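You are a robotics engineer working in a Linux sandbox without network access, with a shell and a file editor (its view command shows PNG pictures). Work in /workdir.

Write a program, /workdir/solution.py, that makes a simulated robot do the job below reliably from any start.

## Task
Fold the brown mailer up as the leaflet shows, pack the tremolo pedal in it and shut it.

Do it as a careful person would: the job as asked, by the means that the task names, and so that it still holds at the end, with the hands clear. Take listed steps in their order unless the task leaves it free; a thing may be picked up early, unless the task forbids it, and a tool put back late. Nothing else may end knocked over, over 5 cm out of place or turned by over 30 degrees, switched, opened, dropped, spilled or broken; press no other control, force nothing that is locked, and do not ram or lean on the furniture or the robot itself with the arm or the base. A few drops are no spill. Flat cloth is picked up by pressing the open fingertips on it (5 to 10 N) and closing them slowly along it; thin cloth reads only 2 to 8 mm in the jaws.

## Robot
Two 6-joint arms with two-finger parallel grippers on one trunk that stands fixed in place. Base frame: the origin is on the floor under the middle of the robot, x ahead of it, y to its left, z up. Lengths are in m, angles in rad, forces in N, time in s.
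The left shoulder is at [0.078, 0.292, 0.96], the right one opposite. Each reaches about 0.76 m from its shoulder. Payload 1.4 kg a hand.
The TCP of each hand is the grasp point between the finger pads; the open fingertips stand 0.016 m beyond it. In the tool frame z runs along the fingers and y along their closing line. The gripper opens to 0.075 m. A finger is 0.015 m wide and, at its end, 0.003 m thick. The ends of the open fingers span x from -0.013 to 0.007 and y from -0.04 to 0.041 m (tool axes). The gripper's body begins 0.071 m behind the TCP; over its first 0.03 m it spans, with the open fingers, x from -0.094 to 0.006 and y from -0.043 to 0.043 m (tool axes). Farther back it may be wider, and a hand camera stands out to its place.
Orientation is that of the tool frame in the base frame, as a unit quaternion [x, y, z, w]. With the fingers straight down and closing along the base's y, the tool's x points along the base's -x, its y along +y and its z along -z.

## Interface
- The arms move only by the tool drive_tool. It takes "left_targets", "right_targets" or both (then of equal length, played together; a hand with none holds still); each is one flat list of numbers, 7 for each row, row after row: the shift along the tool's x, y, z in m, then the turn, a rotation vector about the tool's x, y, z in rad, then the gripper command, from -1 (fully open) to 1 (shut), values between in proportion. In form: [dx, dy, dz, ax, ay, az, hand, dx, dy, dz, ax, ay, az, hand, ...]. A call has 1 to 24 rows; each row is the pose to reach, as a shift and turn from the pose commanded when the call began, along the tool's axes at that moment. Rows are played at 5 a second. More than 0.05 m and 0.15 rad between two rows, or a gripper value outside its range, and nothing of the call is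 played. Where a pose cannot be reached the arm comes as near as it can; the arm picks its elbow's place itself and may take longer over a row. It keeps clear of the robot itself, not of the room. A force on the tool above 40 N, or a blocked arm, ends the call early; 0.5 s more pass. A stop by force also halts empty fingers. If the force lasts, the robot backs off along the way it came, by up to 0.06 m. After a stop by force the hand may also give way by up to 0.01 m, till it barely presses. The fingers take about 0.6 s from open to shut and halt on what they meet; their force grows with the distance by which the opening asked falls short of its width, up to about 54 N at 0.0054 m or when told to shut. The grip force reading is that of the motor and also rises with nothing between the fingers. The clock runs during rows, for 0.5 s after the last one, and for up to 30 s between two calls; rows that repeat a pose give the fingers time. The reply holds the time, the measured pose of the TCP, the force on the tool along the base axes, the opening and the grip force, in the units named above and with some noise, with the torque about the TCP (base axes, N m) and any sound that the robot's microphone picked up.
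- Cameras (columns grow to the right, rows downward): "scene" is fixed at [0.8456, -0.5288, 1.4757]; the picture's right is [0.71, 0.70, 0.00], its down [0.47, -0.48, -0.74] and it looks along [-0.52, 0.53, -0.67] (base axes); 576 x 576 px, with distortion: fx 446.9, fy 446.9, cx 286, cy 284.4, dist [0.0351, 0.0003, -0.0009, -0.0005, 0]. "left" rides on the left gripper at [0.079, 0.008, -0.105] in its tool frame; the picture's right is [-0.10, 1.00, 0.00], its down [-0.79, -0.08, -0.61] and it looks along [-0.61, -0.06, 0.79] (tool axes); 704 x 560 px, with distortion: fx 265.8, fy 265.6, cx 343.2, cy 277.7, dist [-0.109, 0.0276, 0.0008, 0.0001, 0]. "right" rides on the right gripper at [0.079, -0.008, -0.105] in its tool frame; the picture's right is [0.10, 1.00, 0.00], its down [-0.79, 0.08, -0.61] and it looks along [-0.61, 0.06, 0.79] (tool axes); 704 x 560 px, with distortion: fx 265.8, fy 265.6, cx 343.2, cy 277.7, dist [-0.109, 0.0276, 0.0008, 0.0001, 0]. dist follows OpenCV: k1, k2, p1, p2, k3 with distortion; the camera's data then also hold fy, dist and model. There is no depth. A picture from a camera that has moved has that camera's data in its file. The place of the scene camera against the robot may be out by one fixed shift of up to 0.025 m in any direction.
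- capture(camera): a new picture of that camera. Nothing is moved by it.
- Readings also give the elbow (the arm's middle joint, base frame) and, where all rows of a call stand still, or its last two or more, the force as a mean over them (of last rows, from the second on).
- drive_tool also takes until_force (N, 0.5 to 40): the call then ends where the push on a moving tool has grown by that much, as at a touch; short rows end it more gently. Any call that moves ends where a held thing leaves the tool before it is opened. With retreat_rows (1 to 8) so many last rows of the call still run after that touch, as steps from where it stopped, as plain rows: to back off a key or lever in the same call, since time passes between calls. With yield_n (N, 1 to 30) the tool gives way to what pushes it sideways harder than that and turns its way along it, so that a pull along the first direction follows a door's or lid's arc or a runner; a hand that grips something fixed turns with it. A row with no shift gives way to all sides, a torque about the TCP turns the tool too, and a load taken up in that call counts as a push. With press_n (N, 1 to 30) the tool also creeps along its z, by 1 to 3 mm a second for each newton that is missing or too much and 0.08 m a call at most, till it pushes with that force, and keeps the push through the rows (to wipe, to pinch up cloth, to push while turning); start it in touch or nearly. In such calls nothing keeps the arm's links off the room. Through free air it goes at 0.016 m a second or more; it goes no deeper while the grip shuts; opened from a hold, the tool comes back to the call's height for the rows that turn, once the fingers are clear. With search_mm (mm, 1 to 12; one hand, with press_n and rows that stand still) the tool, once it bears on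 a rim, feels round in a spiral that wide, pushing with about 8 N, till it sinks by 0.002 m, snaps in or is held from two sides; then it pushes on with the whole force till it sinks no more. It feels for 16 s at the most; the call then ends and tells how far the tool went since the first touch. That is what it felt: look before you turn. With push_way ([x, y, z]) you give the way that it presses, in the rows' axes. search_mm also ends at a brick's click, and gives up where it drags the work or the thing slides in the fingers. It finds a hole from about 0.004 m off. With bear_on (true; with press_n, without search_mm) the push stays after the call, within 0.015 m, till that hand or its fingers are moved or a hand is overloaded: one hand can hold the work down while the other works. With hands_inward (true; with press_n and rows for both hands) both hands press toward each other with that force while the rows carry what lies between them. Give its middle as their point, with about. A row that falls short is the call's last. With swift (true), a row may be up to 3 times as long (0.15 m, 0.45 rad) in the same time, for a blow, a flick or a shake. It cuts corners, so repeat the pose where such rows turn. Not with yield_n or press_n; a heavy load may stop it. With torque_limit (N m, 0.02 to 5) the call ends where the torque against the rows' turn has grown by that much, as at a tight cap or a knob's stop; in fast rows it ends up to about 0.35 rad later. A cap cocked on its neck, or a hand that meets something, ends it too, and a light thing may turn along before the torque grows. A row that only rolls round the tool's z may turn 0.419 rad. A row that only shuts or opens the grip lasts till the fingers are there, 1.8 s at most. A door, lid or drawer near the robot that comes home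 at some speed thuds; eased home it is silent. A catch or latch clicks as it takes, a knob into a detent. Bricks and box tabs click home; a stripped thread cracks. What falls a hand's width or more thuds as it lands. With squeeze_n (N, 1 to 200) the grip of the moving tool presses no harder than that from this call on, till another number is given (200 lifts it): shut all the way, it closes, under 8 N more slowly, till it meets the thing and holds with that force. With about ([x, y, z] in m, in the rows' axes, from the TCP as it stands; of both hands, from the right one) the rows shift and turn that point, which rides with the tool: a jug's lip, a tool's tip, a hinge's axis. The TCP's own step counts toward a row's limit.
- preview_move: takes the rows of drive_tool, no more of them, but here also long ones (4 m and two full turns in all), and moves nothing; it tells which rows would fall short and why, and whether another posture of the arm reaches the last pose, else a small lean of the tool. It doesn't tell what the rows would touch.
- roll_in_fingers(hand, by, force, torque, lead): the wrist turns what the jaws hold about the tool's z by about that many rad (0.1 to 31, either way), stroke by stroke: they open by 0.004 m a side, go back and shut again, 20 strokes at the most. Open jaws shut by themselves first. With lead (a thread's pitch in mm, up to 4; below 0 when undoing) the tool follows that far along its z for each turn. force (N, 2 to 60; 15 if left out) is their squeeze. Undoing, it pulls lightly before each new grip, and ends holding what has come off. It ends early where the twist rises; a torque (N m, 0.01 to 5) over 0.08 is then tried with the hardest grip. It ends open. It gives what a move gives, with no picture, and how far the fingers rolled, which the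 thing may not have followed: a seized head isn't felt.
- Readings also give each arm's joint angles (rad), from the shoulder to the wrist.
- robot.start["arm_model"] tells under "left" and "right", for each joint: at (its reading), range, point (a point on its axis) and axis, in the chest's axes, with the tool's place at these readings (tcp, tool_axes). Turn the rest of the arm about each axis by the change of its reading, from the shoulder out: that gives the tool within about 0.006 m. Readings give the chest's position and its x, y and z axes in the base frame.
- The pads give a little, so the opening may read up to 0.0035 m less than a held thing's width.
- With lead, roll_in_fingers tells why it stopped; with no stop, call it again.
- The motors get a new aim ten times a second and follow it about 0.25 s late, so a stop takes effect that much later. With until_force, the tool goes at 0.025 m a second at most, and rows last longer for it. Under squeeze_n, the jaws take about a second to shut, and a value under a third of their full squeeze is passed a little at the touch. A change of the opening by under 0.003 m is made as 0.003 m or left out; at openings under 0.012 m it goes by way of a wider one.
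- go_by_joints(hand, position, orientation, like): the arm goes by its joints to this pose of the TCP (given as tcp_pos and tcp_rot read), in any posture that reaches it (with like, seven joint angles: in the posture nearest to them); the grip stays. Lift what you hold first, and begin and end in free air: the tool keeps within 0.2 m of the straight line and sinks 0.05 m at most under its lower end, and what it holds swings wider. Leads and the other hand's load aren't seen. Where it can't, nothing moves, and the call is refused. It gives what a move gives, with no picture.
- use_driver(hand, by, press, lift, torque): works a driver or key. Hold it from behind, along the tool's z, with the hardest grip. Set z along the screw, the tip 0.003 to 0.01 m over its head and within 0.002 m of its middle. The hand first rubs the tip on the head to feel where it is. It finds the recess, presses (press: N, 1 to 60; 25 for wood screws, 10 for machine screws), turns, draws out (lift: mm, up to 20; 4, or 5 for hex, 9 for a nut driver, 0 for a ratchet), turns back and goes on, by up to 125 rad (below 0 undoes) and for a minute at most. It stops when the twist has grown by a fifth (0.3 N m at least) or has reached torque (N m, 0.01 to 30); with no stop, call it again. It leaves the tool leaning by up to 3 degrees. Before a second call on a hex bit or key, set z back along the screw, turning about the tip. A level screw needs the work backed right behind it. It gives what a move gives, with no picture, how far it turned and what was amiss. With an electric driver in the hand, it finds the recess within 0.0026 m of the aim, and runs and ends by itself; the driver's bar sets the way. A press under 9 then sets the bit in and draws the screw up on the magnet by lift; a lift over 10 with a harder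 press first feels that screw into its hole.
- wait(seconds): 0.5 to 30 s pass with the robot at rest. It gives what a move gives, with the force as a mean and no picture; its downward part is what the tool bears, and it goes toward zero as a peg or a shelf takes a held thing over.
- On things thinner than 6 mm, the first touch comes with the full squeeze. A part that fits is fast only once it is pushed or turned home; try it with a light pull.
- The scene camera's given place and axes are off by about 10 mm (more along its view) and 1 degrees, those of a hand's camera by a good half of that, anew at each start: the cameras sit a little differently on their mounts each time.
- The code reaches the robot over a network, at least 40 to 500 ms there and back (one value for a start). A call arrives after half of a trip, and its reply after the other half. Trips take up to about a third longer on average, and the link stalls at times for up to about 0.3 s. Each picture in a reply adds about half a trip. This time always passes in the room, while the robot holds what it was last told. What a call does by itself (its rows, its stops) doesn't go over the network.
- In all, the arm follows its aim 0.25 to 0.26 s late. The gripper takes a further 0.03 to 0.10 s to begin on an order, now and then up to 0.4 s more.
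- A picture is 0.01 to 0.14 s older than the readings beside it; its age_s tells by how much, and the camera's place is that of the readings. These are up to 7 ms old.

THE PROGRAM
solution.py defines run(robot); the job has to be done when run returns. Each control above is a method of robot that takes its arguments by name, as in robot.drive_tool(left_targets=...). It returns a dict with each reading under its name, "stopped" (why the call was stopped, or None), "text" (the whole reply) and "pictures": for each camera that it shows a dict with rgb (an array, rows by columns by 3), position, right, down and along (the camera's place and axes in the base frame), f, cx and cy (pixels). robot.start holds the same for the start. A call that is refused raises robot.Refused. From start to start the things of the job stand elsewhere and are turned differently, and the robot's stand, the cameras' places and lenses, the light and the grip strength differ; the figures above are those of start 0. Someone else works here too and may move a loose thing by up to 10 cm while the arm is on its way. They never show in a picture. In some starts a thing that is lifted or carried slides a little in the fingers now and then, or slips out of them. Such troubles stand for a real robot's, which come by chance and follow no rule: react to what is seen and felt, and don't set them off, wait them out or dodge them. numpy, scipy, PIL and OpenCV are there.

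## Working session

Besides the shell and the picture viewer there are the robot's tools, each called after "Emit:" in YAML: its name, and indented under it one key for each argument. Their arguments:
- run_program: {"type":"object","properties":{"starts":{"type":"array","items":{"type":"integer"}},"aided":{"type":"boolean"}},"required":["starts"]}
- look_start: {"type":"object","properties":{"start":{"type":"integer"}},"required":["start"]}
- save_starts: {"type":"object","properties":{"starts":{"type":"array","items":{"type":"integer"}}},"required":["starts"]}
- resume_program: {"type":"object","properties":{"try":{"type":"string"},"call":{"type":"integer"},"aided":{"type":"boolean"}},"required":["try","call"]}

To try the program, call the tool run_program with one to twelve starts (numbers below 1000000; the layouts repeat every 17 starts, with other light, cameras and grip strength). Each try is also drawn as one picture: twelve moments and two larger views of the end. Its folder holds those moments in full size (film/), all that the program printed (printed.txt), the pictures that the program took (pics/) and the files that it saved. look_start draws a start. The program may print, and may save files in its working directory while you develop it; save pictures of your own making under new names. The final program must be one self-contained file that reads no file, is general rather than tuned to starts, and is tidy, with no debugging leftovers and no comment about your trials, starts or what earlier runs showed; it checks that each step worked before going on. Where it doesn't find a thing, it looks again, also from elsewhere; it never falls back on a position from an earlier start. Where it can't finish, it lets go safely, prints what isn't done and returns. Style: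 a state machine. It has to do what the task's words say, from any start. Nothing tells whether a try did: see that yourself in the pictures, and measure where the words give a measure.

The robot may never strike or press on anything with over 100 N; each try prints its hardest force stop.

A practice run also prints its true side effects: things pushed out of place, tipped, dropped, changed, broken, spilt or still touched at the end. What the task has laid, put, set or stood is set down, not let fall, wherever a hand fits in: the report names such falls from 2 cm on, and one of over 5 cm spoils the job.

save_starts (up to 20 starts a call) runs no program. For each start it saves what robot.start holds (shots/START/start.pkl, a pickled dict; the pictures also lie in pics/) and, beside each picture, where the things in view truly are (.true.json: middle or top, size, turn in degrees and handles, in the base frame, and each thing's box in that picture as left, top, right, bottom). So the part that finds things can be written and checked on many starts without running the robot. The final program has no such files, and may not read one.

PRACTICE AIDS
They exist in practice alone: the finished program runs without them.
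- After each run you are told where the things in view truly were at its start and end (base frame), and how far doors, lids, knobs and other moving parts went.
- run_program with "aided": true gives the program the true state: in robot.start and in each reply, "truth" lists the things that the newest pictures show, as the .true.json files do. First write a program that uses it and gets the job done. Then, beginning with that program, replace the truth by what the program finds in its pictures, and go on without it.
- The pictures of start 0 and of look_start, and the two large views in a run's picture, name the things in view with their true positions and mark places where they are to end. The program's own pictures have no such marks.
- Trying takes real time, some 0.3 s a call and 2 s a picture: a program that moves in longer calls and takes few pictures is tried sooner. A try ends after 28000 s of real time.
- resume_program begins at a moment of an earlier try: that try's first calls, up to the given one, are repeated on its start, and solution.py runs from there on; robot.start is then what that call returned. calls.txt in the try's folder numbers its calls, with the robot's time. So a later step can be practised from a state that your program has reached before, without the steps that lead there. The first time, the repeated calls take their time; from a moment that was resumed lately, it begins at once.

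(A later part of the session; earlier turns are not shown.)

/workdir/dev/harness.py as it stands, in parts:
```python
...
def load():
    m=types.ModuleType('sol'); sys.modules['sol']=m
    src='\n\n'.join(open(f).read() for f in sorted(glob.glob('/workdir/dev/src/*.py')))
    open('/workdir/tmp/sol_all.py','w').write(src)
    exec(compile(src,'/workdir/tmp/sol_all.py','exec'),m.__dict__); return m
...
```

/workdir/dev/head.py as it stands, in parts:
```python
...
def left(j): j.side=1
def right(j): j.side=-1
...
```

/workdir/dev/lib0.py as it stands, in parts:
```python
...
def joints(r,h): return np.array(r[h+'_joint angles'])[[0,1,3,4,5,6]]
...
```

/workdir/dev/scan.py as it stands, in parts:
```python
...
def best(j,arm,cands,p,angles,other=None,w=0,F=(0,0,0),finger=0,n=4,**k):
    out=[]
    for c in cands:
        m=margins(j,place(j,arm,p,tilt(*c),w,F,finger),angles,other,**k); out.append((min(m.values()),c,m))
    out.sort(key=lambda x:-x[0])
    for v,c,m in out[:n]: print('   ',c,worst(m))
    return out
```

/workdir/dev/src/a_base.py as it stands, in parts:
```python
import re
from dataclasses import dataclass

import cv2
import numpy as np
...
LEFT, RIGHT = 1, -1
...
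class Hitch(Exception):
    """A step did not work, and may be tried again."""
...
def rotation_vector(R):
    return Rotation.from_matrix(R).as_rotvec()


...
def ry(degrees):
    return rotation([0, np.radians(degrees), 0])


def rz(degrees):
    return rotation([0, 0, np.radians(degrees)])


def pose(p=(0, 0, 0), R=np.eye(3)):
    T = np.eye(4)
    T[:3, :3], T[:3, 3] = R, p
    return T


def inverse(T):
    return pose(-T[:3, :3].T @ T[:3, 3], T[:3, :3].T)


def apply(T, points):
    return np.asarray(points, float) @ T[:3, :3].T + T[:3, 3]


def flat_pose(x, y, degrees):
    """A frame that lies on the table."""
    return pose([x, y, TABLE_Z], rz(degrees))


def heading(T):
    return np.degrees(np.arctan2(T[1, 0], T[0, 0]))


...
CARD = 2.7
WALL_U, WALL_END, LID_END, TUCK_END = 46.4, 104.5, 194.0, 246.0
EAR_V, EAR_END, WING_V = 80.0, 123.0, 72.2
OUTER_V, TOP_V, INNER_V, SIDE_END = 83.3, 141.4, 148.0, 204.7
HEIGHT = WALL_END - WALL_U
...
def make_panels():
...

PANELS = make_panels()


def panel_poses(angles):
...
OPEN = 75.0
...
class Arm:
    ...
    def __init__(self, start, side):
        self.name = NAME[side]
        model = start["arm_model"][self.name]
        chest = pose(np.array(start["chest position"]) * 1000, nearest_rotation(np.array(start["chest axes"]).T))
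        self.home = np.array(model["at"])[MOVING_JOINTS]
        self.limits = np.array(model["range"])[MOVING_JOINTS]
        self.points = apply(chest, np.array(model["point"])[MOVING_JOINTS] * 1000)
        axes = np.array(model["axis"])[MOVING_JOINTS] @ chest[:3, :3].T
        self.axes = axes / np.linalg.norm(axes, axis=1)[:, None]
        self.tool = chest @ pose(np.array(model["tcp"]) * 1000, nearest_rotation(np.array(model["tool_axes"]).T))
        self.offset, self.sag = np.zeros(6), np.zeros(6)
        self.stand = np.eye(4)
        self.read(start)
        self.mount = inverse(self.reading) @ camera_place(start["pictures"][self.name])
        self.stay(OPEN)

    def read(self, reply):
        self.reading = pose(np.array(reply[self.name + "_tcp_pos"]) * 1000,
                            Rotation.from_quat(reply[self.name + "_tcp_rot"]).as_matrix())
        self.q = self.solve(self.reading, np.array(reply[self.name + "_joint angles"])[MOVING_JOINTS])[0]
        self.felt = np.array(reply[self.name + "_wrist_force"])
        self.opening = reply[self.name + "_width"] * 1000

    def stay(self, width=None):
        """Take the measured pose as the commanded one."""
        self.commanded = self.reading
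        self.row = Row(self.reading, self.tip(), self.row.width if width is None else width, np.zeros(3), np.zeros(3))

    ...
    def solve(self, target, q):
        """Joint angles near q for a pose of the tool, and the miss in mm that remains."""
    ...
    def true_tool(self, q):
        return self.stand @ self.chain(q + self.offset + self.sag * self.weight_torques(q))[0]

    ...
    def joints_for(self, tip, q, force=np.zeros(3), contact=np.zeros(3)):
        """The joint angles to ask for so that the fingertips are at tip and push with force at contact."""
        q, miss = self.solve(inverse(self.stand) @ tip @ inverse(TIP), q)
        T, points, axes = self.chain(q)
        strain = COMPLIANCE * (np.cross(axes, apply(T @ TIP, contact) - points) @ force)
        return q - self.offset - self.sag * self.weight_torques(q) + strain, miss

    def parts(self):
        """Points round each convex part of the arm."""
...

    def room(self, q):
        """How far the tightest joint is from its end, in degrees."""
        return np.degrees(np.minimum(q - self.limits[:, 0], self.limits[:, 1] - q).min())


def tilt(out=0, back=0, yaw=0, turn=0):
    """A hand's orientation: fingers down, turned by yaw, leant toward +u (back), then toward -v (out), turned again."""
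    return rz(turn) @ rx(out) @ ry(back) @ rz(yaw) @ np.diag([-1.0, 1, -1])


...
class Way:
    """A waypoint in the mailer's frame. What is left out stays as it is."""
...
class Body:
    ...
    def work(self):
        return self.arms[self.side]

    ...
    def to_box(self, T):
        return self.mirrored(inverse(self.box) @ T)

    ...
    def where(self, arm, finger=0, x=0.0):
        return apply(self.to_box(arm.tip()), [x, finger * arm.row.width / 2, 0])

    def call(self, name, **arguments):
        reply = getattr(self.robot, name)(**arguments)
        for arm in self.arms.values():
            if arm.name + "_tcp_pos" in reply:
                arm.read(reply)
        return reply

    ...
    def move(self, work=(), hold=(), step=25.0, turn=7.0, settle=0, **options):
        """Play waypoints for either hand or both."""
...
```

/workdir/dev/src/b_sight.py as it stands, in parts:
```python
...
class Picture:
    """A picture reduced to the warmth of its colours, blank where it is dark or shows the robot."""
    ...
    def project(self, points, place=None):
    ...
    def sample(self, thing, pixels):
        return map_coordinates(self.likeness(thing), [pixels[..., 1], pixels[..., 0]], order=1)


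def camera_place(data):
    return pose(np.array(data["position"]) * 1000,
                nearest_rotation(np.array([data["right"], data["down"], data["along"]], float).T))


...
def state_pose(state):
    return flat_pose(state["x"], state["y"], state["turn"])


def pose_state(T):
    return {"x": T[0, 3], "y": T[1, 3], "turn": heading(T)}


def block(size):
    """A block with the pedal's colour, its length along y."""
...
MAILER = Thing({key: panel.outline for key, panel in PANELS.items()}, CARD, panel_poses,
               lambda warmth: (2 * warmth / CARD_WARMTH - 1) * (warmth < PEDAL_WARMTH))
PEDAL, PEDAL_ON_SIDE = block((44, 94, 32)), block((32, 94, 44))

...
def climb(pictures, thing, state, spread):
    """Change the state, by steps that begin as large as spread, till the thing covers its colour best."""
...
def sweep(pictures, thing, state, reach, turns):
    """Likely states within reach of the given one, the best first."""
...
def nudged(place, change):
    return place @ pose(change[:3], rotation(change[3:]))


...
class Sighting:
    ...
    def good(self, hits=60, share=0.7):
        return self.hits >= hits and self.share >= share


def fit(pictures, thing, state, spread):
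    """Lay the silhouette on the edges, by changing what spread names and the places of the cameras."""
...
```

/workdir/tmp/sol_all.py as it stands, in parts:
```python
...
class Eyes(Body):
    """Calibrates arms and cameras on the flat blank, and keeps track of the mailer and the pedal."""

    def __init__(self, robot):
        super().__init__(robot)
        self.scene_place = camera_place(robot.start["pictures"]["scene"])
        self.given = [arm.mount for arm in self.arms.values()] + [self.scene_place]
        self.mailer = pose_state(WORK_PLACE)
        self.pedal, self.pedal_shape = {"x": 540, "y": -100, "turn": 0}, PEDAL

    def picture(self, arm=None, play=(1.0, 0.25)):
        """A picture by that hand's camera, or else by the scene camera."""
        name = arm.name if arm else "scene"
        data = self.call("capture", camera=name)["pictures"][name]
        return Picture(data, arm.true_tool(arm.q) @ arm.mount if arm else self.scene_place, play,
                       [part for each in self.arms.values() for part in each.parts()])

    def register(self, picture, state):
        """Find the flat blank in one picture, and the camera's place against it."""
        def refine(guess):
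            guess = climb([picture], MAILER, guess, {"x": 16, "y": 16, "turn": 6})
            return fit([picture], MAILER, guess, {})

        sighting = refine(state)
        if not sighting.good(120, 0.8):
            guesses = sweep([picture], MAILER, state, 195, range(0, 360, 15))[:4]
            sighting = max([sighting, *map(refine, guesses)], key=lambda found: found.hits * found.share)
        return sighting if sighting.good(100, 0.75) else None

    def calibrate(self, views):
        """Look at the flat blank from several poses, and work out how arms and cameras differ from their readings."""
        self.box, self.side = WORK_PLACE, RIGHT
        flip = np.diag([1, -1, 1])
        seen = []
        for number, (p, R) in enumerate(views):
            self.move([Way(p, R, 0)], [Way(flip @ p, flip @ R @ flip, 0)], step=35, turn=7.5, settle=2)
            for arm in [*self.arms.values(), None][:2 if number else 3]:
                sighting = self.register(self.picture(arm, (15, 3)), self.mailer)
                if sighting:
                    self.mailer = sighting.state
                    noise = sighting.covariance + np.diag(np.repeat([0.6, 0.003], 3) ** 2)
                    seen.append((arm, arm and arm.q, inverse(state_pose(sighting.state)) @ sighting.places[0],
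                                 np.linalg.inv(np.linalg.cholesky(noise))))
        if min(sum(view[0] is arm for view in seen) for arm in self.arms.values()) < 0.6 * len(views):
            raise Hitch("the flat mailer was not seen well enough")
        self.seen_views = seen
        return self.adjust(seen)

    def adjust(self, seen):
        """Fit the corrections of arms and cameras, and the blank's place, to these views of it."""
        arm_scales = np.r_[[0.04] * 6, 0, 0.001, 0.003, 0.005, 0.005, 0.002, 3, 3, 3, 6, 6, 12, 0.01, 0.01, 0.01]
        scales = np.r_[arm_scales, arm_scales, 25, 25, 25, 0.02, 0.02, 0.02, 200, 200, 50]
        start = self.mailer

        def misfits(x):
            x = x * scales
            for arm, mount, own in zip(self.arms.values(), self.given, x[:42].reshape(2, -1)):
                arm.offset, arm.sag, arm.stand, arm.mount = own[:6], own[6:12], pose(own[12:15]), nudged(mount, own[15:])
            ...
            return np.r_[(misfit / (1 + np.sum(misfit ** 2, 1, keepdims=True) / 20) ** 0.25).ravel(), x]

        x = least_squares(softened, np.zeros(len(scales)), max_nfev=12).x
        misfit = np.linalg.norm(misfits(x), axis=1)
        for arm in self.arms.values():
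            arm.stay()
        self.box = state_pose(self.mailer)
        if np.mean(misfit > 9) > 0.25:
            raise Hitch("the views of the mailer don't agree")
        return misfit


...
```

```bash
cd /workdir/dev; cp -r src src_old1
cat > src/b_teyes.py <<'E'
# ---------------------------------------------------------------- keeping track of the mailer and the pedal

TABLE = flat_pose(0, 0, 0)
FLAT_PLACE = flat_pose(385, 60, 10)     # where both hands reach all parts of the flat blank
VIEWS = [((0, -170, 130), tilt(15)), ((-10, -135, 95), tilt(52)), ((-50, -135, 100), tilt(30, -32, 20)),
         ((-50, -130, 100), tilt(5, -25, 70)), ((-30, -135, 95), tilt(38, -10, 100, -15)),
         ((-20, -140, 110), tilt(42, 0, 145, -40)), ((50, -135, 115), tilt(12, -5, 130)),
         ((20, -135, 120), tilt(10, 0, 80)), ((30, -140, 110), tilt(35, 8, 25))]
PEDAL_VIEWS = [(470, -150, 130), (400, -230, 150), (490, -230, 170)]
PLACE_SPREAD = {"x": 8, "y": 8, "turn": 3}


def gap(A, B):
    """How far two frames on the table are apart, in mm and in degrees."""
    T = inverse(A) @ B
    return np.hypot(*T[:2, 3]), abs(heading(T))


def best_of(sightings):
    return max(sightings, key=lambda sighting: sighting.hits * sighting.share)


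class Eyes(Body):
    """Calibrates arms and cameras on the flat blank, and keeps track of the mailer and the pedal."""

    def __init__(self, robot):
        super().__init__(robot)
        self.scene_place = camera_place(robot.start["pictures"]["scene"])
        self.given = [arm.mount for arm in self.arms.values()] + [self.scene_place]
        self.mailer = {**pose_state(FLAT_PLACE), **dict.fromkeys(CREASES, 0.0)}
        self.locked = set()
        self.pedal = {"x": 540, "y": -100, "turn": 0}

    def picture(self, arm=None, play=(1.0, 0.25)):
        """A picture by that hand's camera, or else by the scene camera."""
        name = arm.name if arm else "scene"
        data = self.call("capture", camera=name)["pictures"][name]
        return Picture(data, arm.true_tool(arm.q) @ arm.mount if arm else self.scene_place, play,
                       [part for each in self.arms.values() for part in each.parts()])

    def register(self, picture, state):
        """Find the flat blank in one picture, and the camera's place against it."""
        def refine(guess):
            guess = climb([picture], MAILER, guess, {"x": 16, "y": 16, "turn": 6})
            return fit([picture], MAILER, guess, {})

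        sighting = refine(state)
        if not sighting.good(120, 0.8):
            sighting = best_of([sighting, *map(refine, sweep([picture], MAILER, state, 195, range(0, 360, 15))[:4])])
        return sighting if sighting.good(100, 0.75) else None

    def calibrate(self, views):
        """Look at the flat blank from several poses, and work out how arms and cameras differ from their readings."""
        self.box, self.side = FLAT_PLACE, RIGHT
        flip = np.diag([1, -1, 1])
        seen = []
        for p, R in views:
            self.move([Way(p, R, 0)], [Way(flip @ p, flip @ R @ flip, 0)], step=35, turn=7.5, settle=2)
            for arm in [*self.arms.values(), None][:3 if all(view[0] for view in seen) else 2]:
                sighting = self.register(self.picture(arm, (15, 3)), self.mailer)
                if sighting:
                    self.mailer = sighting.state
                    noise = sighting.covariance + np.diag(np.repeat([0.6, 0.003], 3) ** 2)
                    seen.append((arm, arm and arm.q, inverse(state_pose(sighting.state)) @ sighting.places[0],
                                 np.linalg.inv(np.linalg.cholesky(noise))))
        if min(sum(view[0] is arm for view in seen) for arm in self.arms.values()) < 0.6 * len(views):
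            raise Hitch("the flat mailer was not seen well enough")
        self.adjust(seen)

    def adjust(self, seen):
        """Fit the corrections of arms and cameras, and the blank's place, to these views of it."""
        arm_scales = np.r_[[0.04] * 6, 0, 0.001, 0.003, 0.005, 0.005, 0.002, 3, 3, 3, 6, 6, 12, 0.01, 0.01, 0.01]
        scales = np.r_[arm_scales, arm_scales, 15, 15, 20, 0.02, 0.02, 0.02, 200, 200, 50]
        start = self.mailer

        def misfits(x):
            x = x * scales
            for arm, mount, own in zip(self.arms.values(), self.given, x[:42].reshape(2, -1)):
                arm.offset, arm.sag, arm.stand, arm.mount = own[:6], own[6:12], pose(own[12:15]), nudged(mount, own[15:])
            self.scene_place = nudged(self.given[2], x[42:48])
            self.mailer = {**start, **{key: start[key] + change for key, change in zip(PLACE_SPREAD, x[48:])}}
            result = []
            for arm, q, place, weight in seen:
                T = inverse(state_pose(self.mailer) @ place) @ (arm.true_tool(q) @ arm.mount if arm else self.scene_place)
                result.append(weight @ np.r_[T[:3, 3], rotation_vector(T[:3, :3])])
            return np.array(result)

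        def softened(x):
            misfit = misfits(x)
            return np.r_[(misfit / (1 + np.sum(misfit ** 2, 1, keepdims=True) / 20) ** 0.25).ravel(), x]

        self.misfit = np.linalg.norm(misfits(least_squares(softened, np.zeros(len(scales)), max_nfev=8).x), axis=1)
        for arm in self.arms.values():
            arm.stay()
        self.box = state_pose(self.mailer)
        if np.mean(self.misfit > 7) > 0.12:
            raise Hitch("the views of the mailer don't agree")

    def look(self, expected=None):
        """Measure the mailer's place and creases. Those in expected have been worked on, and should now stand so."""
        expected = expected or {}
        spread = {**PLACE_SPREAD, **{key: 8 if key in expected else 2.5 for key in CREASES if key not in self.locked}}

        def refine(guess):
            guess = climb(pictures, MAILER, guess, {**PLACE_SPREAD, **dict.fromkeys(expected, 12)})
            return fit(pictures, MAILER, guess, spread)

        free = [arm for arm in self.arms.values() if not arm.row.force.any()]
        pictures = [self.picture(arm) for arm in [*free, None][:2]]
        before = {**self.mailer, **pose_state(self.box)}
        guesses = [{**before, **expected}, before]
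        sighting = refine(guesses[0])
        if not sighting.good(100, 0.8):
            pictures += [self.picture()] if len(free) == 2 else []
            guesses += sweep(pictures, MAILER, guesses[0], 120, range(-60, 61, 15))[:2]
            sighting = best_of(map(refine, guesses))
        if not sighting.good(80, 0.6):
            raise Hitch("the mailer was not found")
        self.mailer, self.box, self.sighting = sighting.state, state_pose(sighting.state), sighting

    def spot_pedal(self, pictures):
        """Whether these pictures show the pedal on the table; its place is noted."""
        def refine(guess):
            return fit(pictures, PEDAL, climb(pictures, PEDAL, guess, {"x": 8, "y": 8, "turn": 10}), PLACE_SPREAD)

        sighting = refine(self.pedal)
        if not sighting.good(30, 0.75):
            sighting = best_of([sighting, *map(refine, sweep(pictures, PEDAL, self.pedal, 240, range(0, 180, 20))[:3])])
        self.pedal_sighting = sighting
        if sighting.good(25, 0.6):
            self.pedal = sighting.state
        return sighting.good(25, 0.6)

    def find_pedal(self):
        """Look for the pedal from one place after another; gives the picture that shows it."""
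        self.box, self.side = TABLE, RIGHT
        for p in PEDAL_VIEWS:
            self.move([Way(p, tilt(5, -10), OPEN)], settle=1)
            picture = self.picture(self.work)
            if self.spot_pedal([picture]) or self.spot_pedal([picture, self.picture()]):
                return picture
        raise Hitch("the pedal was not found")
E
python3 - <<'E'
s=open('/workdir/dev/src/a_base.py').read()
s=s.replace("PANELS = make_panels()\n","PANELS = make_panels()\nCREASES = [key for key, panel in PANELS.items() if panel.parent]\n")
open('/workdir/dev/src/a_base.py','w').write(s)
s=open('/workdir/dev/src/b_sight.py').read()
s=s.replace('PEDAL, PEDAL_ON_SIDE = block((44, 94, 32)), block((32, 94, 44))','PEDAL = block((44, 94, 32))')
open('/workdir/dev/src/b_sight.py','w').write(s)
E
cat > src/c_handling.py <<'E'
# ---------------------------------------------------------------- moving the pedal and the flat blank

GRIP = np.array([0, 0, 19])     # of the fingertips, in the pedal's frame
PACKING_LEANS = (32, 40, 22, 12)


def slant(R):
    """The way up and back along the fingers, for each mm of height."""
    return np.r_[-R[:2, 2] / max(-R[2, 2], 0.95), 1]


def in_the_way(pedal):
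    """Whether the pedal lies where the mailer is folded."""
    corners = apply(state_pose(pedal), [(x, y, 0) for x in (-22, 22) for y in (-47, 47)])
    return corners[:, 0].min() < 555 or corners[:, 1].max() > -90


class Handling(Eyes):
    """Takes and sets down the pedal, and slides the flat blank."""

    def __init__(self, robot):
        super().__init__(robot)
        self.taken_from = None      # the pedal's frame and the hand's lean in it, while it is held

    def rest(self):
        """Take the free hands to the sides of the mailer."""
        self.box = state_pose(self.mailer)
        hold = [] if self.hold.row.force.any() else [Way([0, 175, 115], tilt(-12))]
        self.move([Way([0, -175, 115], tilt(12))], hold, settle=1)

    def choose_grasp(self):
        """The pedal's frame, either way round, with the hand's lean along it and across it that suits the arm best."""
        def merit(grasp):
            frame, along, across = grasp
            R = tilt(along, across, 90)
            room = min(self.arms[RIGHT].room_at(frame @ pose(GRIP + height * slant(R), R)) for height in (0, 70))
            return min(room, 12) - 0.4 * abs(across) - 0.05 * abs(along - 32) - 3 * (along not in PACKING_LEANS)

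        return max(((state_pose(self.pedal) @ pose(R=rz(flip)), along, across) for flip in (0, 180)
                    for along in (*PACKING_LEANS, 48, 0) for across in (0, -10, 10, -18, 18)), key=merit)

    def take_pedal(self):
        """Pick the pedal up by its long sides; tells whether it is held in a way that suits the box."""
        self.side = RIGHT
        for _ in range(4):
            self.box, along, across = self.choose_grasp()
            R, seen = tilt(along, across, 90), state_pose(self.pedal)
            self.move([Way(GRIP + 70 * slant(R), R, 72)], settle=1)
            if not self.spot_pedal([self.picture(self.work)]):
                raise Hitch("the pedal is no longer where it was seen")
            if np.all(np.array(gap(seen, state_pose(self.pedal))) < 12):
                break
        else:
            raise Hitch("the pedal does not lie still")
        self.box = state_pose(self.pedal) @ inverse(seen) @ self.box
        self.move([Way(GRIP + 45 * slant(R), R)])
        self.move([Way(GRIP)], step=6, until_force=15)
        self.move([Way(width=0), Way(), Way()])
        self.taken_from = self.box, along
        self.carry([Way(GRIP + [0, 0, 18], force=[0, 0, 1.5])], step=10)
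        return along in PACKING_LEANS and not across

    def carry(self, ways, **options):
        self.move(ways, **options)
        if not 38 < self.work.opening < 49:
            self.taken_from = None
            raise Hitch("the pedal is not in the hand")

    def put_pedal(self, frame, along):
        self.box, R = frame, tilt(along, 0, 90)
        self.carry([Way(GRIP + [0, 0, 18], R)], step=18)
        self.carry([Way(GRIP, force=[0, 0, -1])], step=6, settle=1)
        self.taken_from, self.pedal = None, pose_state(frame)
        self.move([Way(width=68, force=[0, 0, 0]), Way(), Way(), Way(GRIP + 70 * slant(R))], step=15)

    def park_pedal(self, picture):
        """Set the held pedal on bare table beside the work, with its length toward the right shoulder."""
        footprint = [(x, y, 0) for x in range(-45, 46, 10) for y in range(-60, 61, 10)]

        def cost(frame):
            pixels = picture.project(apply(frame, footprint))
            taken = (picture.sample(MAILER, pixels) > -0.5) & (picture.sample(PEDAL, pixels) < 0)
            return 600 * taken.mean() + np.hypot(frame[0, 3] - 620, frame[1, 3] + 175)

        frame = min((flat_pose(x, y, -78) for x in (610, 620, 630) for y in range(-205, -124, 10)), key=cost)
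        self.put_pedal(frame, max(self.taken_from[1], 32))

    def slide_blank(self):
        """Press on the flat blank with both hands, and slide it to the place where it is folded."""
        start, end = self.box, FLAT_PLACE
        distance, turn = gap(start, end)
        count = int((distance + 3 * turn) / 14) + 2
        turn = heading(inverse(start) @ end)
        path = [flat_pose(*(start[:2, 3] + t * (end[:2, 3] - start[:2, 3])), heading(start) + t * turn)
                for t in np.linspace(0, 1, count)]

        def track(point):
            return np.array([apply(inverse(TABLE) @ frame, [*point, CARD]) for frame in path])

        def options(side):
            """Points to press on, with the hand's lean and the room in its joints."""
            for point in ((25, 115), (25, 180), (25, 50), (75, 100), (150, 50), (150, 100), (215, 30)):
                points = track(np.array(point) * [1, side])
                for R in (tilt(-side * 12, -8), tilt(-side * 30, -15), tilt(-side * 20, 12)):
                    room = min(self.arms[side].room_at(TABLE @ pose(p, R)) for p in points[[0, count // 2, -1]])
                    yield points, R, room

        def merit(pair):
            (right, _, right_room), (left, _, left_room) = pair
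            return (min(right_room, left_room, 20) + min((left - right)[:, 1].min() - 170, 0) / 3
                    + np.linalg.norm(left[0] - right[0]) / 100)

        pair = [option[:2] for option in max(product(options(RIGHT), options(LEFT)), key=merit)]
        self.box, self.side = TABLE, RIGHT
        self.move(*[[Way(points[0] + [0, 0, 70], R, 0)] for points, R in pair])
        self.move(*[[Way(points[0] + [0, 0, 3]), Way(points[0], force=[0, 0, -7])] for points, _ in pair], step=15)
        self.move(*[[Way(p) for p in points] for points, _ in pair], settle=2)
        self.move(*[[Way(force=[0, 0, 0]), Way(points[-1] + [0, 0, 70])] for points, _ in pair], step=15)
        self.mailer.update(pose_state(end))
E
cat > src/d_folding.py <<'E'
# ---------------------------------------------------------------- folding

FOLD_PLACE = {RIGHT: flat_pose(400, 78, 8), LEFT: flat_pose(420, 20, 0)}    # where each side is best reached


def on_wall(end, angle, v, radius=45.0, off=3.0):
    """A point beside the outer face of the front (end -1) or the back (end 1) wall."""
    a = np.radians(angle)
    return np.array([end * (WALL_U + radius * np.cos(a) + off * np.sin(a)), v,
                     CARD / 2 + radius * np.sin(a) - off * np.cos(a)])


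def square_to_wall(end, angle, push, along=0.0):
    """A force that folds that wall, with a part toward its crease."""
    a = np.radians(angle)
    return [-end * (push * np.sin(a) + along * np.cos(a)), 0, push * np.cos(a) - along * np.sin(a)]


def straddle(lid, lean, tuck, push, along, depth=28.0):
    """One fingertip on the lid, at that depth from the tuck's crease; the other holds the tuck at its angle."""
    a, off = np.radians([lid, lid - lean])
    out, normal = np.array([-np.sin(a), 0, np.cos(a)]), np.array([np.cos(a), 0, np.sin(a)])
    width = 44 if tuck is None else depth * (np.sin(off) + np.cos(off) * np.tan(np.radians(180 - tuck) - off)) + 3
    return Way([WALL_U, -22, HEIGHT + CARD / 2] + (LID_END - WALL_END - depth) * out + 2 * normal,
               ry(-lean) @ tilt(30 - lean / 5, 0, 90), width, -push * normal - along * out, finger=-1)


def require(condition, complaint):
    if not condition:
        raise Hitch(complaint)


class Folding(Handling):
    """The strokes that fold the card. One hand works, the other holds the mailer down."""

    def __init__(self, robot):
        super().__init__(robot)
        self.packed = False

    def press(self, u, v, R, force):
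        self.move(hold=[Way([u, v, 0] + min(80, self.where(self.hold)[2]) * slant(R), R, 0), Way([u, v, CARD + 3]),
                        Way(force=[0, 0, -force])], step=15)

    def let_go(self, height=80):
        T = self.to_box(self.hold.row.goal)
        self.move(hold=[Way(force=[0, 0, 0]), Way(T[:3, 3] + height * slant(T[:3, :3]))])

    def hold_front(self):
        """Pinch the front wall, which sets it upright, and press the box down by it."""
        if self.hold.row.force.any():
            return
        lean, z, width, force = (45, 42, 26, 18) if self.packed else (41, 35, 44, 22)
        R, p = tilt(-lean, 0, -90), np.array([-WALL_U, 34, z])
        self.move(hold=[Way(p + (110 - z) * slant(R), R, width)])
        self.move(hold=[Way(p)], step=12)
        self.move(hold=[Way(width=0), Way(), Way(), Way(force=[0, 0, -force])])
        require(1 < self.hold.opening < 6, "the front wall is not between the fingers")
        self.mailer["front"] = 90
        self.look()

    def release_front(self):
        if self.hold.row.force.any():
            self.move(hold=[Way(force=[0, 0, 0]), Way(width=22), Way()])
            self.let_go(60)
            self.move(hold=[Way([-30, 165, 110])])

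    def drag_box(self, target):
        """Slide the box by its pinched front wall."""
        held = self.to_box(self.hold.row.goal)
        self.move(hold=[Way(force=[0, 0, -2])])
        self.box = target
        self.mailer.update(pose_state(target))
        self.move(hold=[Way(held[:3, 3], held[:3, :3])], step=10, turn=3)

    def get_under(self, place, direction=0):
        """Lift a flat flap by friction on its edge, and roll the fingertip's other corner under it."""
        frame = rz(direction)

        def corner(inward, z, R=None, force=None):
            return Way(np.r_[place, 0] + frame @ [0, inward, z], R if R is None else frame @ R, 40,
                       force and frame @ force, finger=-1, x=-6)

        self.move([corner(-6, 30, tilt(8, 2, turn=8)), corner(-6, 6)])
        self.move([corner(-6, -6)], step=5, settle=1)
        table = self.where(self.work, -1, -6)[2] + 0.6
        z = table + 8
        self.move([corner(0, table, force=[0, 2, -6]), *[corner(0, table, force=[0, 5.5, -6])] * 2,
                   corner(0, table, force=[0, 5.5, 0]), corner(0.5, z, force=[0, 5.5, 1]),
                   corner(1, z, tilt(10, -26, turn=8)), corner(1, z, tilt(28, -26), [0, 4.5, 1]),
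                   corner(1, z, tilt(48, -25, turn=-3), [0, 3.5, 1])], step=4, turn=6)
        return table

    def lift_wing(self):
        """Bend a wing up a little, which lets the fingers in under the lid."""
        def under(angle, force):
            a = np.radians(angle)
            return Way([142, -WING_V - 30 * np.cos(a), 2 + 30 * np.sin(a)], force=force, finger=-1)

        self.press(85, 10, tilt(-52, 0, 180, 35), 28)
        table = self.get_under([137.5, -116.6], -32)
        self.move([Way([141, -104, table + 8], tilt(52, -22, turn=-15), force=[0, 2, 0], finger=-1),
                   under(35, [0, 2, 2]), under(58, [0, 2, 1]), Way(), Way(), under(25, [0, 0, 0]),
                   Way([138, -135, 14], finger=-1), Way([120, -160, 60])], step=6)
        self.let_go()

    def raise_back(self):
        """Fold lid and back wall over together, far enough that they spring back to upright."""
        def under(angle, push=2.8, R=None, v=-56, radius=84, along=0):
            return Way(on_wall(1, angle, v, radius, 5), R, None, square_to_wall(1, angle, push, along))

        self.press(-20, 42, tilt(-52, 0, 180, 35), 28)
        self.move([Way([122, -140, 25], tilt(54, -8, turn=-42), 0)])
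        self.move([Way([126, -128, 7]), Way([134, -100, 6]), Way([133, -84, 6], tilt(56, -8, turn=-30), force=[0, 0, 1.5]),
                   under(12, 2.5, tilt(62, -5, turn=-18), -78), under(24, 2.8, tilt(70, 0, turn=-8), -70),
                   under(36, 2.8, tilt(68, 4), -60)], step=8)
        self.move([under(48, R=tilt(60, 8)), under(60, R=tilt(54, 12)), under(75), under(90), under(105, R=tilt(54, 5)),
                   under(120, 3.4, tilt(54, -5), radius=72), under(136, 3.8, tilt(54, -12), radius=68, along=2.5)], step=10)
        self.move(hold=[Way([-20, 46, 6], force=[0, 0, 0]), Way([-36, 84, 8]), Way([-36, 84, 3], force=[0, 0, -12])], step=15)
        self.move([under(144, 8, radius=68, along=3), under(153, 12, radius=68, along=4)], step=8)
        self.call("wait", seconds=8)
        self.move([under(135, 2, radius=70), under(115, 1, tilt(54, 5)), under(90, 0, tilt(54, 15)), under(74, 0),
                   Way([85, -150, 100], tilt(45, 0, turn=-20)), Way([10, -190, 130], tilt(12))])
        self.move(hold=[Way(force=[0, 0, 0]), Way([-30, 110, 60])])

    def lift_front(self):
        """Tip the blank back by its lid, pinch the front wall as it rises, and fold it up against the table."""
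        back = self.mailer["back"]

        def on_lid(angle):
            return Way(on_wall(1, angle, 15, 180, -4))

        def pinch(angle, shift=0, width=None, force=None, radius=42):
            return Way(on_wall(-1, angle, -42, radius, 0) + [shift, 0, 0], ry(angle - 90) @ tilt(40, 0, 90), width, force)

        self.move(work=[Way([-60, -150, 110], tilt(30, 0, 90)), pinch(50, -9, 36, radius=85)],
                  hold=[Way([-10, 110, 180], tilt(-20, -15, -90), 0), on_lid(back + 12)])
        self.move(hold=[on_lid(back - 21)], step=8, settle=1)
        self.move([pinch(45, -9), pinch(45, -9, 12), Way()], step=8)
        self.move(hold=[on_lid(back + 12), Way([-10, 130, 180])], step=12)
        self.move([pinch(45, -9, 0), Way(), pinch(48, -9, force=[0, 0, -7])], step=8)
        require(1 < self.work.opening < 6, "the front wall was missed")
        self.move([pinch(angle) for angle in (60, 75, 90, 103)], step=8)
        self.move([pinch(85), pinch(62, force=[0, 0, -1])], step=8)
        self.box = FOLD_PLACE[RIGHT] @ pose([-12, 0, 0])
        self.mailer.update(pose_state(FOLD_PLACE[RIGHT]))
        self.move([pinch(60), pinch(58, force=[0, 0, 0]), pinch(58, width=36), pinch(58, radius=85),
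                   Way([-70, -120, 100])], step=8, turn=3)

    def raise_front(self):
        """Fold the front wall over, far enough that it springs back to upright."""
        def under(angle, push=4.8, R=None, along=0):
            return Way(on_wall(-1, angle, -37, 49, 4), R, None, square_to_wall(-1, angle, push, along))

        self.move(hold=[Way([0, 70, 100], tilt(-19, -18, -90))])
        self.press(28, 38, tilt(-19, -18, -90), 24)
        self.move([Way([-102, -75, 90], tilt(50, 0, 130, -56), 0)])
        self.move([Way([-102, -45, 65]), under(30, 0)], [Way(R=tilt(-19, -6, -90))], step=10)
        self.move([under(45, 0, tilt(54, 0, 140, -58)), under(60, 3), under(75, R=tilt(60, 0, 145, -54)), under(90),
                   under(105, R=tilt(60, 0, 155, -44)), under(120), under(128, along=2)], step=7)
        self.move(hold=[Way(force=[0, 0, -12])])
        self.move([under(144, 6, tilt(60, 0, 160, -38), along=3), under(153, 10, along=4)], step=4)
        self.call("wait", seconds=8)
        self.move([under(135, 2), under(115, 1), under(90, 0), under(72, 0), Way([-85, -60, 80])])
        self.move(hold=[Way(R=tilt(-15, -17, -90))])
        self.let_go()

    def flatten_wing(self):
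        """Push the wing that served to lift the lid back out of the hand's way."""
        self.move([Way([-5, -150, 110], tilt(55, 0, 0, -14), 0)])
        self.move([Way([-5, -106, 110]), Way([40, -108, 110]), Way([66, -100, 110]), Way(), Way(),
                   Way([30, -112, 110]), Way([0, -160, 100])], step=12)

    def fold_ear(self, end):
        def round_crease(angle, R=None, radius=30, z=18):
            a = np.radians(angle)
            return Way([end * (WALL_U + 1 - radius * np.sin(a)), -EAR_V - radius * np.cos(a), z], R)

        behind = end * (WALL_U + 28 + 36 / np.tan(np.radians(self.mailer["back" if end > 0 else "front"])))
        if end > 0:
            first, last = tilt(55, -6, 0, -8), tilt(58, -8, 0, -18)
            self.move([Way([0, -160, 70], first, 0), Way([behind - 8, -140, 30])])
        else:
            first, last = tilt(38, -22, 90), tilt(38, -4, 90)
            self.move([Way([0, -150, 80], first, 0), Way([behind, -140, 60])])
        self.move([Way([behind, -108, 20]), round_crease(-25), round_crease(5), round_crease(30), round_crease(50, first, 32),
                   round_crease(75, last, 33), round_crease(100, radius=33)], step=8, settle=1)
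        self.move([round_crease(70), round_crease(40, None, 50, 30), Way([0, -150, 60])])

    def set_ears(self):
        """Spread both ears nearly flat against their walls, so that they spring back to a right angle."""
        self.move([Way([0, -140, 40], tilt(38, 0, 90), 44)])
        self.move([Way([0, -118, 14]), Way([0, -90, 14]), Way([0, -75, 14], width=50), Way([0, -62, 13], width=60),
                   Way([0, -56, 12], width=68), Way([0, -54, 12], width=75)], step=8, settle=12)
        self.move([Way([0, -62, 14], width=50), Way([0, -85, 14], width=40), Way([0, -120, 20]), Way([0, -170, 90])], step=10)

    def raise_side(self):
        """Pinch the inner wall and break all three creases of the side by it."""
        def on_inner(outer, inner, back=-28, **rest):
            a, b = np.radians([outer, inner])
            reach = OUTER_V + HEIGHT * np.cos(a) + 38 * np.cos(b)
            return Way([-12, -reach, CARD / 2 + HEIGHT * np.sin(a) + 38 * np.sin(b)], tilt(min(60, 90 - inner), back), **rest)

        table = self.get_under([-12, -SIDE_END])
        self.move([Way([-12, 16 - SIDE_END, table + 9], force=[0, 1, 0], finger=-1, x=-6)], step=4)
        self.move([on_inner(3, 25, -25, force=[0, 0, 0], finger=-1), Way(width=0, finger=-1), Way(), Way(), Way()], step=8)
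        require(1 < self.work.opening < 6, "the side was missed")
        self.move([on_inner(2, 30, -25, force=[0, 7, 0]), on_inner(2, 45), on_inner(2, 65), on_inner(2, 78)], step=8)
        self.move([on_inner(0, inner, force=[0, -6, -8]) for inner in (82, 100, 113)], step=8)
        self.move([on_inner(outer, inner, force=[0, 0, 0]) for outer, inner in ((15, 108), (35, 105), (60, 105))], step=8)
        self.move([on_inner(33, 90), Way(width=30), Way([-12, -140, 115]), Way([-12, -185, 110], tilt(20, -28))])

    def square_back(self):
        """Push the lid forward, so that the back wall stands upright for the side to lock."""
        behind = WALL_U + 20 + 152 / np.tan(np.radians(self.mailer["back"] - 5))
        self.move([Way([20, -180, 150], tilt(55, 0, 0, -14), 0), Way([behind, -135, 155]), Way([behind, -52, 152])])
        self.move([Way([90, -52, 160]), Way([42, -52, 165]), Way(), Way()], step=10)
        self.move([Way([75, -54, 168]), Way([75, -135, 170]), Way([0, -215, 110], tilt(45, -20))], step=15)

    def roll_side(self):
        """Roll the side over the ears, and press its tab into the slot."""
        def inner(v, z, lean, width):
            return Way([-3, v, z], tilt(lean, -32), width, finger=1)

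        self.move([Way([-3, -185, 40], tilt(55, -32), 0), Way([-3, -150, 14]), Way([-3, -125, 15]), Way([-3, -100, 28]),
                   Way([-3, -85, 32], force=[0, 2, 0]), Way(), Way([-3, -150, 35], force=[0, 0, 0])], step=12)
        self.move([inner(-150, 78, 62, 58), inner(-110, 78, 62, 58), inner(-88, 78, 62, 58), inner(-66, 74, 56, 52),
                   inner(-52, 67, 44, 49), inner(-44, 58, 33, 49), inner(-41, 45, 15, 46), inner(-44, 30, 3, 41),
                   inner(-51, 20, 0, 34)], step=9)
        self.clicked = False
        self.move([inner(-60, 14, 0, 25), inner(-68, 14, 0, 17), Way([-3, -80.3, 16], width=8), Way(), Way(), Way()], step=8)
        for z, push in ((13, 10), (10, 18), (8, 24), (6, 28)):
            done = self.clicked
            self.move([Way([-3, -80.3, z], force=[0, 0, -push])], settle=1)
            if done:
                break
        self.move([Way(force=[0, 0, -2])])
        self.move([Way(width=26, force=[0, 0, 0]), Way([-20, -80, 75]), Way([-20, -170, 110], tilt(0, -32))])

    def lower_pedal(self):
        """Carry the held pedal over the side wall and set it on the box's floor."""
        self.box, R = state_pose(self.mailer), tilt(self.taken_from[1], 0, 90)
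        self.carry([Way([-5, -190, 40], R)], step=18)
        self.carry([Way([-5, -150, 103]), Way([-4, 0, 103])], step=18)
        self.carry([Way([-3, 0, 60]), Way([-3, 0, 20], force=[0, 0, -1])], step=8, settle=1)
        self.taken_from, self.pedal = None, pose_state(self.box)
        self.move([Way(width=51, force=[0, 0, 0]), Way(), Way(), Way(np.array([-3, 0, 20]) + 80 * slant(R))], step=10)

    def fold_wing(self):
        def behind(angle, R=None, push=2.5, radius=36):
            a = np.radians(angle)
            normal = np.array([np.cos(a), -np.sin(a), 0])
            return Way([WALL_U - radius * np.sin(a), -WING_V - radius * np.cos(a), 108] + 4 * normal, R, None, -push * normal)

        self.move([Way([20, -175, 125], tilt(62, 0, 90, -5), 0), Way([68, -150, 115]), behind(-30, push=0)])
        self.move([behind(0, push=0), behind(30), behind(60), behind(90, tilt(64, 0, 100, -20)), behind(120),
                   behind(135, tilt(66, 0, 115, -34))], step=8)
        self.move([behind(160), behind(190, push=4), *[Way()] * 4, behind(140, push=0), behind(105, push=0),
                   behind(75, push=0), Way([-10, -170, 120], tilt(55, 0, 100, -20))], step=12)

    def bend_tuck(self):
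        """Pinch the tuck flap and start its crease."""
        def pinch(angle, width=None, radius=28, v=-40, back=0):
            a = np.radians(angle)
            return Way([WALL_U + back - radius * np.sin(a), v, LID_END - WALL_U + CARD / 2 + radius * np.cos(a)],
                       ry(-angle) @ tilt(42, 0, 90), width)

        self.move([Way([30, -120, 225], tilt(42, 0, 90), 40), pinch(0, radius=70, v=-75), pinch(0)], step=15)
        self.move([pinch(0, 0), Way(), Way()])
        require(1 < self.work.opening < 6, "the tuck flap was missed")
        self.move([pinch(25), pinch(50, back=5), pinch(72, back=18)], step=8)
        self.move([pinch(45), pinch(45, 30), pinch(42, radius=72, v=-60)], step=10)

    def fold_tuck(self):
        """Fold the tuck flap down, and keep it so with the fingers astride the lid's edge."""
        corner = np.array([WALL_U, -22, LID_END - WALL_U + CARD / 2])

        def on_edge(angle, push):
            a = np.radians(angle)
            return Way(corner + [18 - 52 * np.sin(a), 0, 1 + 52 * np.cos(a)], ry(-70) @ tilt(36, 0, 90), 20,
                       [0, 0, -push], finger=1)

        def on_face(angle, lean, width):
            a = np.radians(angle)
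            out, normal = np.array([-np.sin(a), 0, np.cos(a)]), np.array([np.cos(a), 0, np.sin(a)])
            return Way(corner + 38 * out + 3 * normal, ry(-lean) @ tilt(30, 0, 90), width, -5 * normal, finger=1)

        self.move([Way(corner + [-25, -15, 65], ry(-60) @ tilt(36, 0, 90), 20, finger=1), on_edge(25, 0), on_edge(40, 0)], step=15)
        self.move([on_edge(55, 2), on_edge(70, 4), on_edge(85, 4.5), on_face(100, 55, 30), on_face(112, 30, 45),
                   on_face(124, 5, 44), straddle(0, 0, 130, 0, 5)], step=8)

    def close_lid(self):
        self.move([straddle(3, 0, 130, 1, 6), straddle(20, 12, 130, 3, 6), straddle(40, 22, 126, 3, 4),
                   straddle(56, 32, 120, 3.5, 2.5), straddle(66, 26, 113, 4, 1)], step=8)
        self.move([straddle(73, 0, None, 4, 0), straddle(82, -8, None, 4, 0), straddle(90, -8, None, 8, 0),
                   straddle(90, -8, None, 16, 0)], step=8)
        self.move([straddle(90, -8, None, 0, 0), Way([-20, -60, 140])])
E
rm src/c_job.py
cat > src/e_job.py <<'E'
# ---------------------------------------------------------------- the state machine

class Job(Folding):
    """One method for each state. It does its step, checks the outcome, and raises Hitch if that is wrong."""

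    def survey(self):
        self.calibrate(VIEWS[0:1] + VIEWS[3:6:2] + VIEWS[8:])

    def clear_pedal(self):
        picture = self.find_pedal()
        if in_the_way(self.pedal):
            self.take_pedal()
            self.park_pedal(picture)
            self.find_pedal()
            require(not in_the_way(self.pedal), "the pedal still lies in the way")

    def place_blank(self):
        for _ in range(4):
            self.box = state_pose(self.mailer)
            self.move([Way(self.where(self.work) * [1, 1, 0] + [0, 0, 115])])
            self.look()
            distance, turn = gap(self.box, FLAT_PLACE)
            if distance < 12 and turn < 3:
                return
            self.slide_blank()
            self.rest()
        raise Hitch("the blank would not slide into place")

    def measure(self):
        self.calibrate(VIEWS)

    def open_way(self):
        wing = "wing", self.side
        if self.mailer[wing] < 15 and self.mailer["back"] < 15:
            self.lift_wing()
            self.look({wing: 27})
            require(self.mailer[wing] > 15, "the wing did not come up")

    def back_wall(self):
        self.raise_back()
        self.rest()
        self.look({"back": 79, ("back ear", LEFT): -15, ("back ear", RIGHT): -15})
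        require(self.mailer["back"] > 62, "the back wall did not stay up")

    def start_front_wall(self):
        if self.mailer["front"] < 38:
            self.lift_front()
            self.rest()
            self.look({"front": 56})
            require(self.mailer["front"] > 38, "the front wall did not come up")

    def front_wall(self):
        self.raise_front()
        self.move([Way([-30, -165, 110], tilt(38, 0, 90))], [Way([-30, 150, 110], tilt(-41, 0, -90))], settle=1)
        self.look({"front": 88, ("front ear", LEFT): -15, ("front ear", RIGHT): -15})
        require(self.mailer["front"] > 74, "the front wall did not stay up")

    def ears(self):
        self.hold_front()
        if self.mailer["wing", self.side] > 12:
            self.flatten_wing()
            self.look({("wing", self.side): -4})
        self.fold_ear(-1)
        self.fold_ear(1)
        self.set_ears()
        ears = ("front ear", self.side), ("back ear", self.side)
        self.look({**dict.fromkeys(ears, 91), "back": self.mailer["back"] - 8 * (not self.locked)})
        require(min(self.mailer[ear] for ear in ears) > 60, "an ear did not stay in")

    def side_up(self):
        outer, top, inner = ((key, self.side) for key in ("outer", "top", "inner"))
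        if self.mailer[outer] + self.mailer[top] < 30:
            self.hold_front()
            self.raise_side()
            self.look({outer: 35, top: 36, inner: 18})
            require(self.mailer[outer] + self.mailer[top] > 30, "the side did not come up")

    def side_locked(self):
        self.hold_front()
        if self.mailer["back"] < 84:
            self.square_back()
            self.look({"back": 88})
        self.roll_side()
        rolled = {("outer", self.side): 90, ("top", self.side): 85, ("inner", self.side): 95}
        self.look(rolled)
        require(self.clicked, "the side did not click home")
        rolled.update({"front": 90, "back": 89, ("front ear", self.side): 90, ("back ear", self.side): 90})
        self.mailer.update(rolled)
        self.locked.update(rolled)

    def change_hands(self):
        self.hold_front()
        self.drag_box(FOLD_PLACE[LEFT])
        self.release_front()
        self.move([Way([-20, -170, 115], tilt(38, 0, 90))], settle=1)
        self.look()

    def free_box(self):
        self.release_front()
        self.rest()
        self.look()

    def pack_pedal(self):
        picture = self.find_pedal()
        if not self.take_pedal():
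            self.park_pedal(picture)
            require(self.take_pedal(), "the pedal cannot be taken in a way that suits the box")
        self.lower_pedal()
        self.packed = True
        self.move([Way([-20, -170, 120])], settle=1)
        self.look()

    def wing(self):
        self.hold_front()
        self.fold_wing()
        self.look({("wing", self.side): 90})
        require(self.mailer["wing", self.side] > 70, "the wing did not stay in")

    def tuck(self):
        self.hold_front()
        self.bend_tuck()

    def lid(self):
        self.fold_tuck()
        self.release_front()
        self.close_lid()
        self.rest()
        self.call("wait", seconds=2)
        self.look({"lid": 90, "tuck": 90})
        require(self.mailer["lid"] > 85, "the lid did not stay shut")

    def recover(self):
        """Set down what is held, draw both hands out of the mailer, and see how it stands."""
        if self.taken_from and self.arms[RIGHT].opening > 38:
            self.side = RIGHT
            self.put_pedal(*self.taken_from)
        self.taken_from, self.box = None, state_pose(self.mailer)
        for self.side in sorted((LEFT, RIGHT), key=lambda side: self.arms[side].row.force[2], reverse=True):
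            T = self.to_box(self.work.row.goal)
            u, v, z = T[:3, 3] - np.clip(90 - T[2, 3], 0, 60) * T[:3, 2]
            self.move([Way(force=[0, 0, 0]), Way(width=max(self.work.row.width, 22 * (self.work.opening > 1))), Way(),
                       Way([u, v, z]), Way([u, min(v, -175), max(z, 115)])], step=15)
        self.rest()
        self.look()


# Each state: the side that works in it, its method, the state that follows it, and the one after a hitch.
STATES = {
    "survey": (RIGHT, "survey", "clear pedal", "survey"),
    "clear pedal": (RIGHT, "clear_pedal", "place blank", "clear pedal"),
    "place blank": (RIGHT, "place_blank", "measure", "place blank"),
    "measure": (RIGHT, "measure", "open way", "place blank"),
    "open way": (LEFT, "open_way", "back wall", "open way"),
    "back wall": (LEFT, "back_wall", "start front wall", "open way"),
    "start front wall": (RIGHT, "start_front_wall", "front wall", "start front wall"),
    "front wall": (RIGHT, "front_wall", "right ears", "start front wall"),
    "right ears": (RIGHT, "ears", "right side up", "right ears"),
    "right side up": (RIGHT, "side_up", "right side locked", "right side up"),
    "right side locked": (RIGHT, "side_locked", "change hands", "right side up"),
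    "change hands": (RIGHT, "change_hands", "left ears", "change hands"),
    "left ears": (LEFT, "ears", "left side up", "left ears"),
    "left side up": (LEFT, "side_up", "left side locked", "left side up"),
    "left side locked": (LEFT, "side_locked", "free box", "left side up"),
    "free box": (LEFT, "free_box", "pack pedal", "free box"),
    "pack pedal": (RIGHT, "pack_pedal", "left wing", "pack pedal"),
    "left wing": (LEFT, "wing", "free box again", "left wing"),
    "free box again": (LEFT, "free_box", "right wing", "free box again"),
    "right wing": (RIGHT, "wing", "tuck", "right wing"),
    "tuck": (RIGHT, "tuck", "lid", "tuck"),
    "lid": (RIGHT, "lid", None, "tuck"),
}
E
python3 - <<'E'
s=open('/workdir/dev/src/a_base.py').read()
s=s.replace("from dataclasses import dataclass\n","from dataclasses import dataclass\nfrom itertools import product\n")
s=s.replace('''    def room(self, q):
        """How far the tightest joint is from its end, in degrees."""
        return np.degrees(np.minimum(q - self.limits[:, 0], self.limits[:, 1] - q).min())
''','''    def room_at(self, tip):
        """How far the tightest joint is from its end with the fingertips at that pose, in degrees."""
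        q, miss = self.joints_for(tip, self.home)
        return np.degrees(np.minimum(q - self.limits[:, 0], self.limits[:, 1] - q).min()) - miss
''')
s=s.replace('''        self.q = self.solve(self.reading''','''        self.q = self.solve(self.reading''')
open('/workdir/dev/src/a_base.py','w').write(s)
E
python3 - <<'E'
import pickle,numpy as np
for i in (0,1,15):
    s=pickle.load(open(f'/workdir/shots/{i}/start.pkl','rb')); print([np.degrees(s['arm_model'][h]['at']).round() for h in ('left','right')],[np.degrees(s[h+'_joint angles']).round() for h in ('left','right')])
E
```

```text
[array([25.,  5.,  0., 89., 85., 90., 24.]), array([-27.,   5.,   0.,  92.,  82.,  90., -27.])] [array([25.,  5.,  0., 89., 85., 90., 24.]), array([-28.,   5.,   0.,  92.,  83.,  91., -27.])]
[array([32., 18.,  0., 81., 81., 90., 32.]), array([33., 19.,  0., 88., 72., 90., 33.])] [array([32., 18.,  0., 81., 81., 90., 32.]), array([33., 19.,  0., 88., 72., 90., 33.])]
[array([32., 18.,  0., 89., 72., 90., 32.]), array([31., 15.,  0., 93., 71., 90., 30.])] [array([32., 18.,  0., 89., 72., 90., 32.]), array([31., 15.,  0., 93., 71., 90., 30.])]
```

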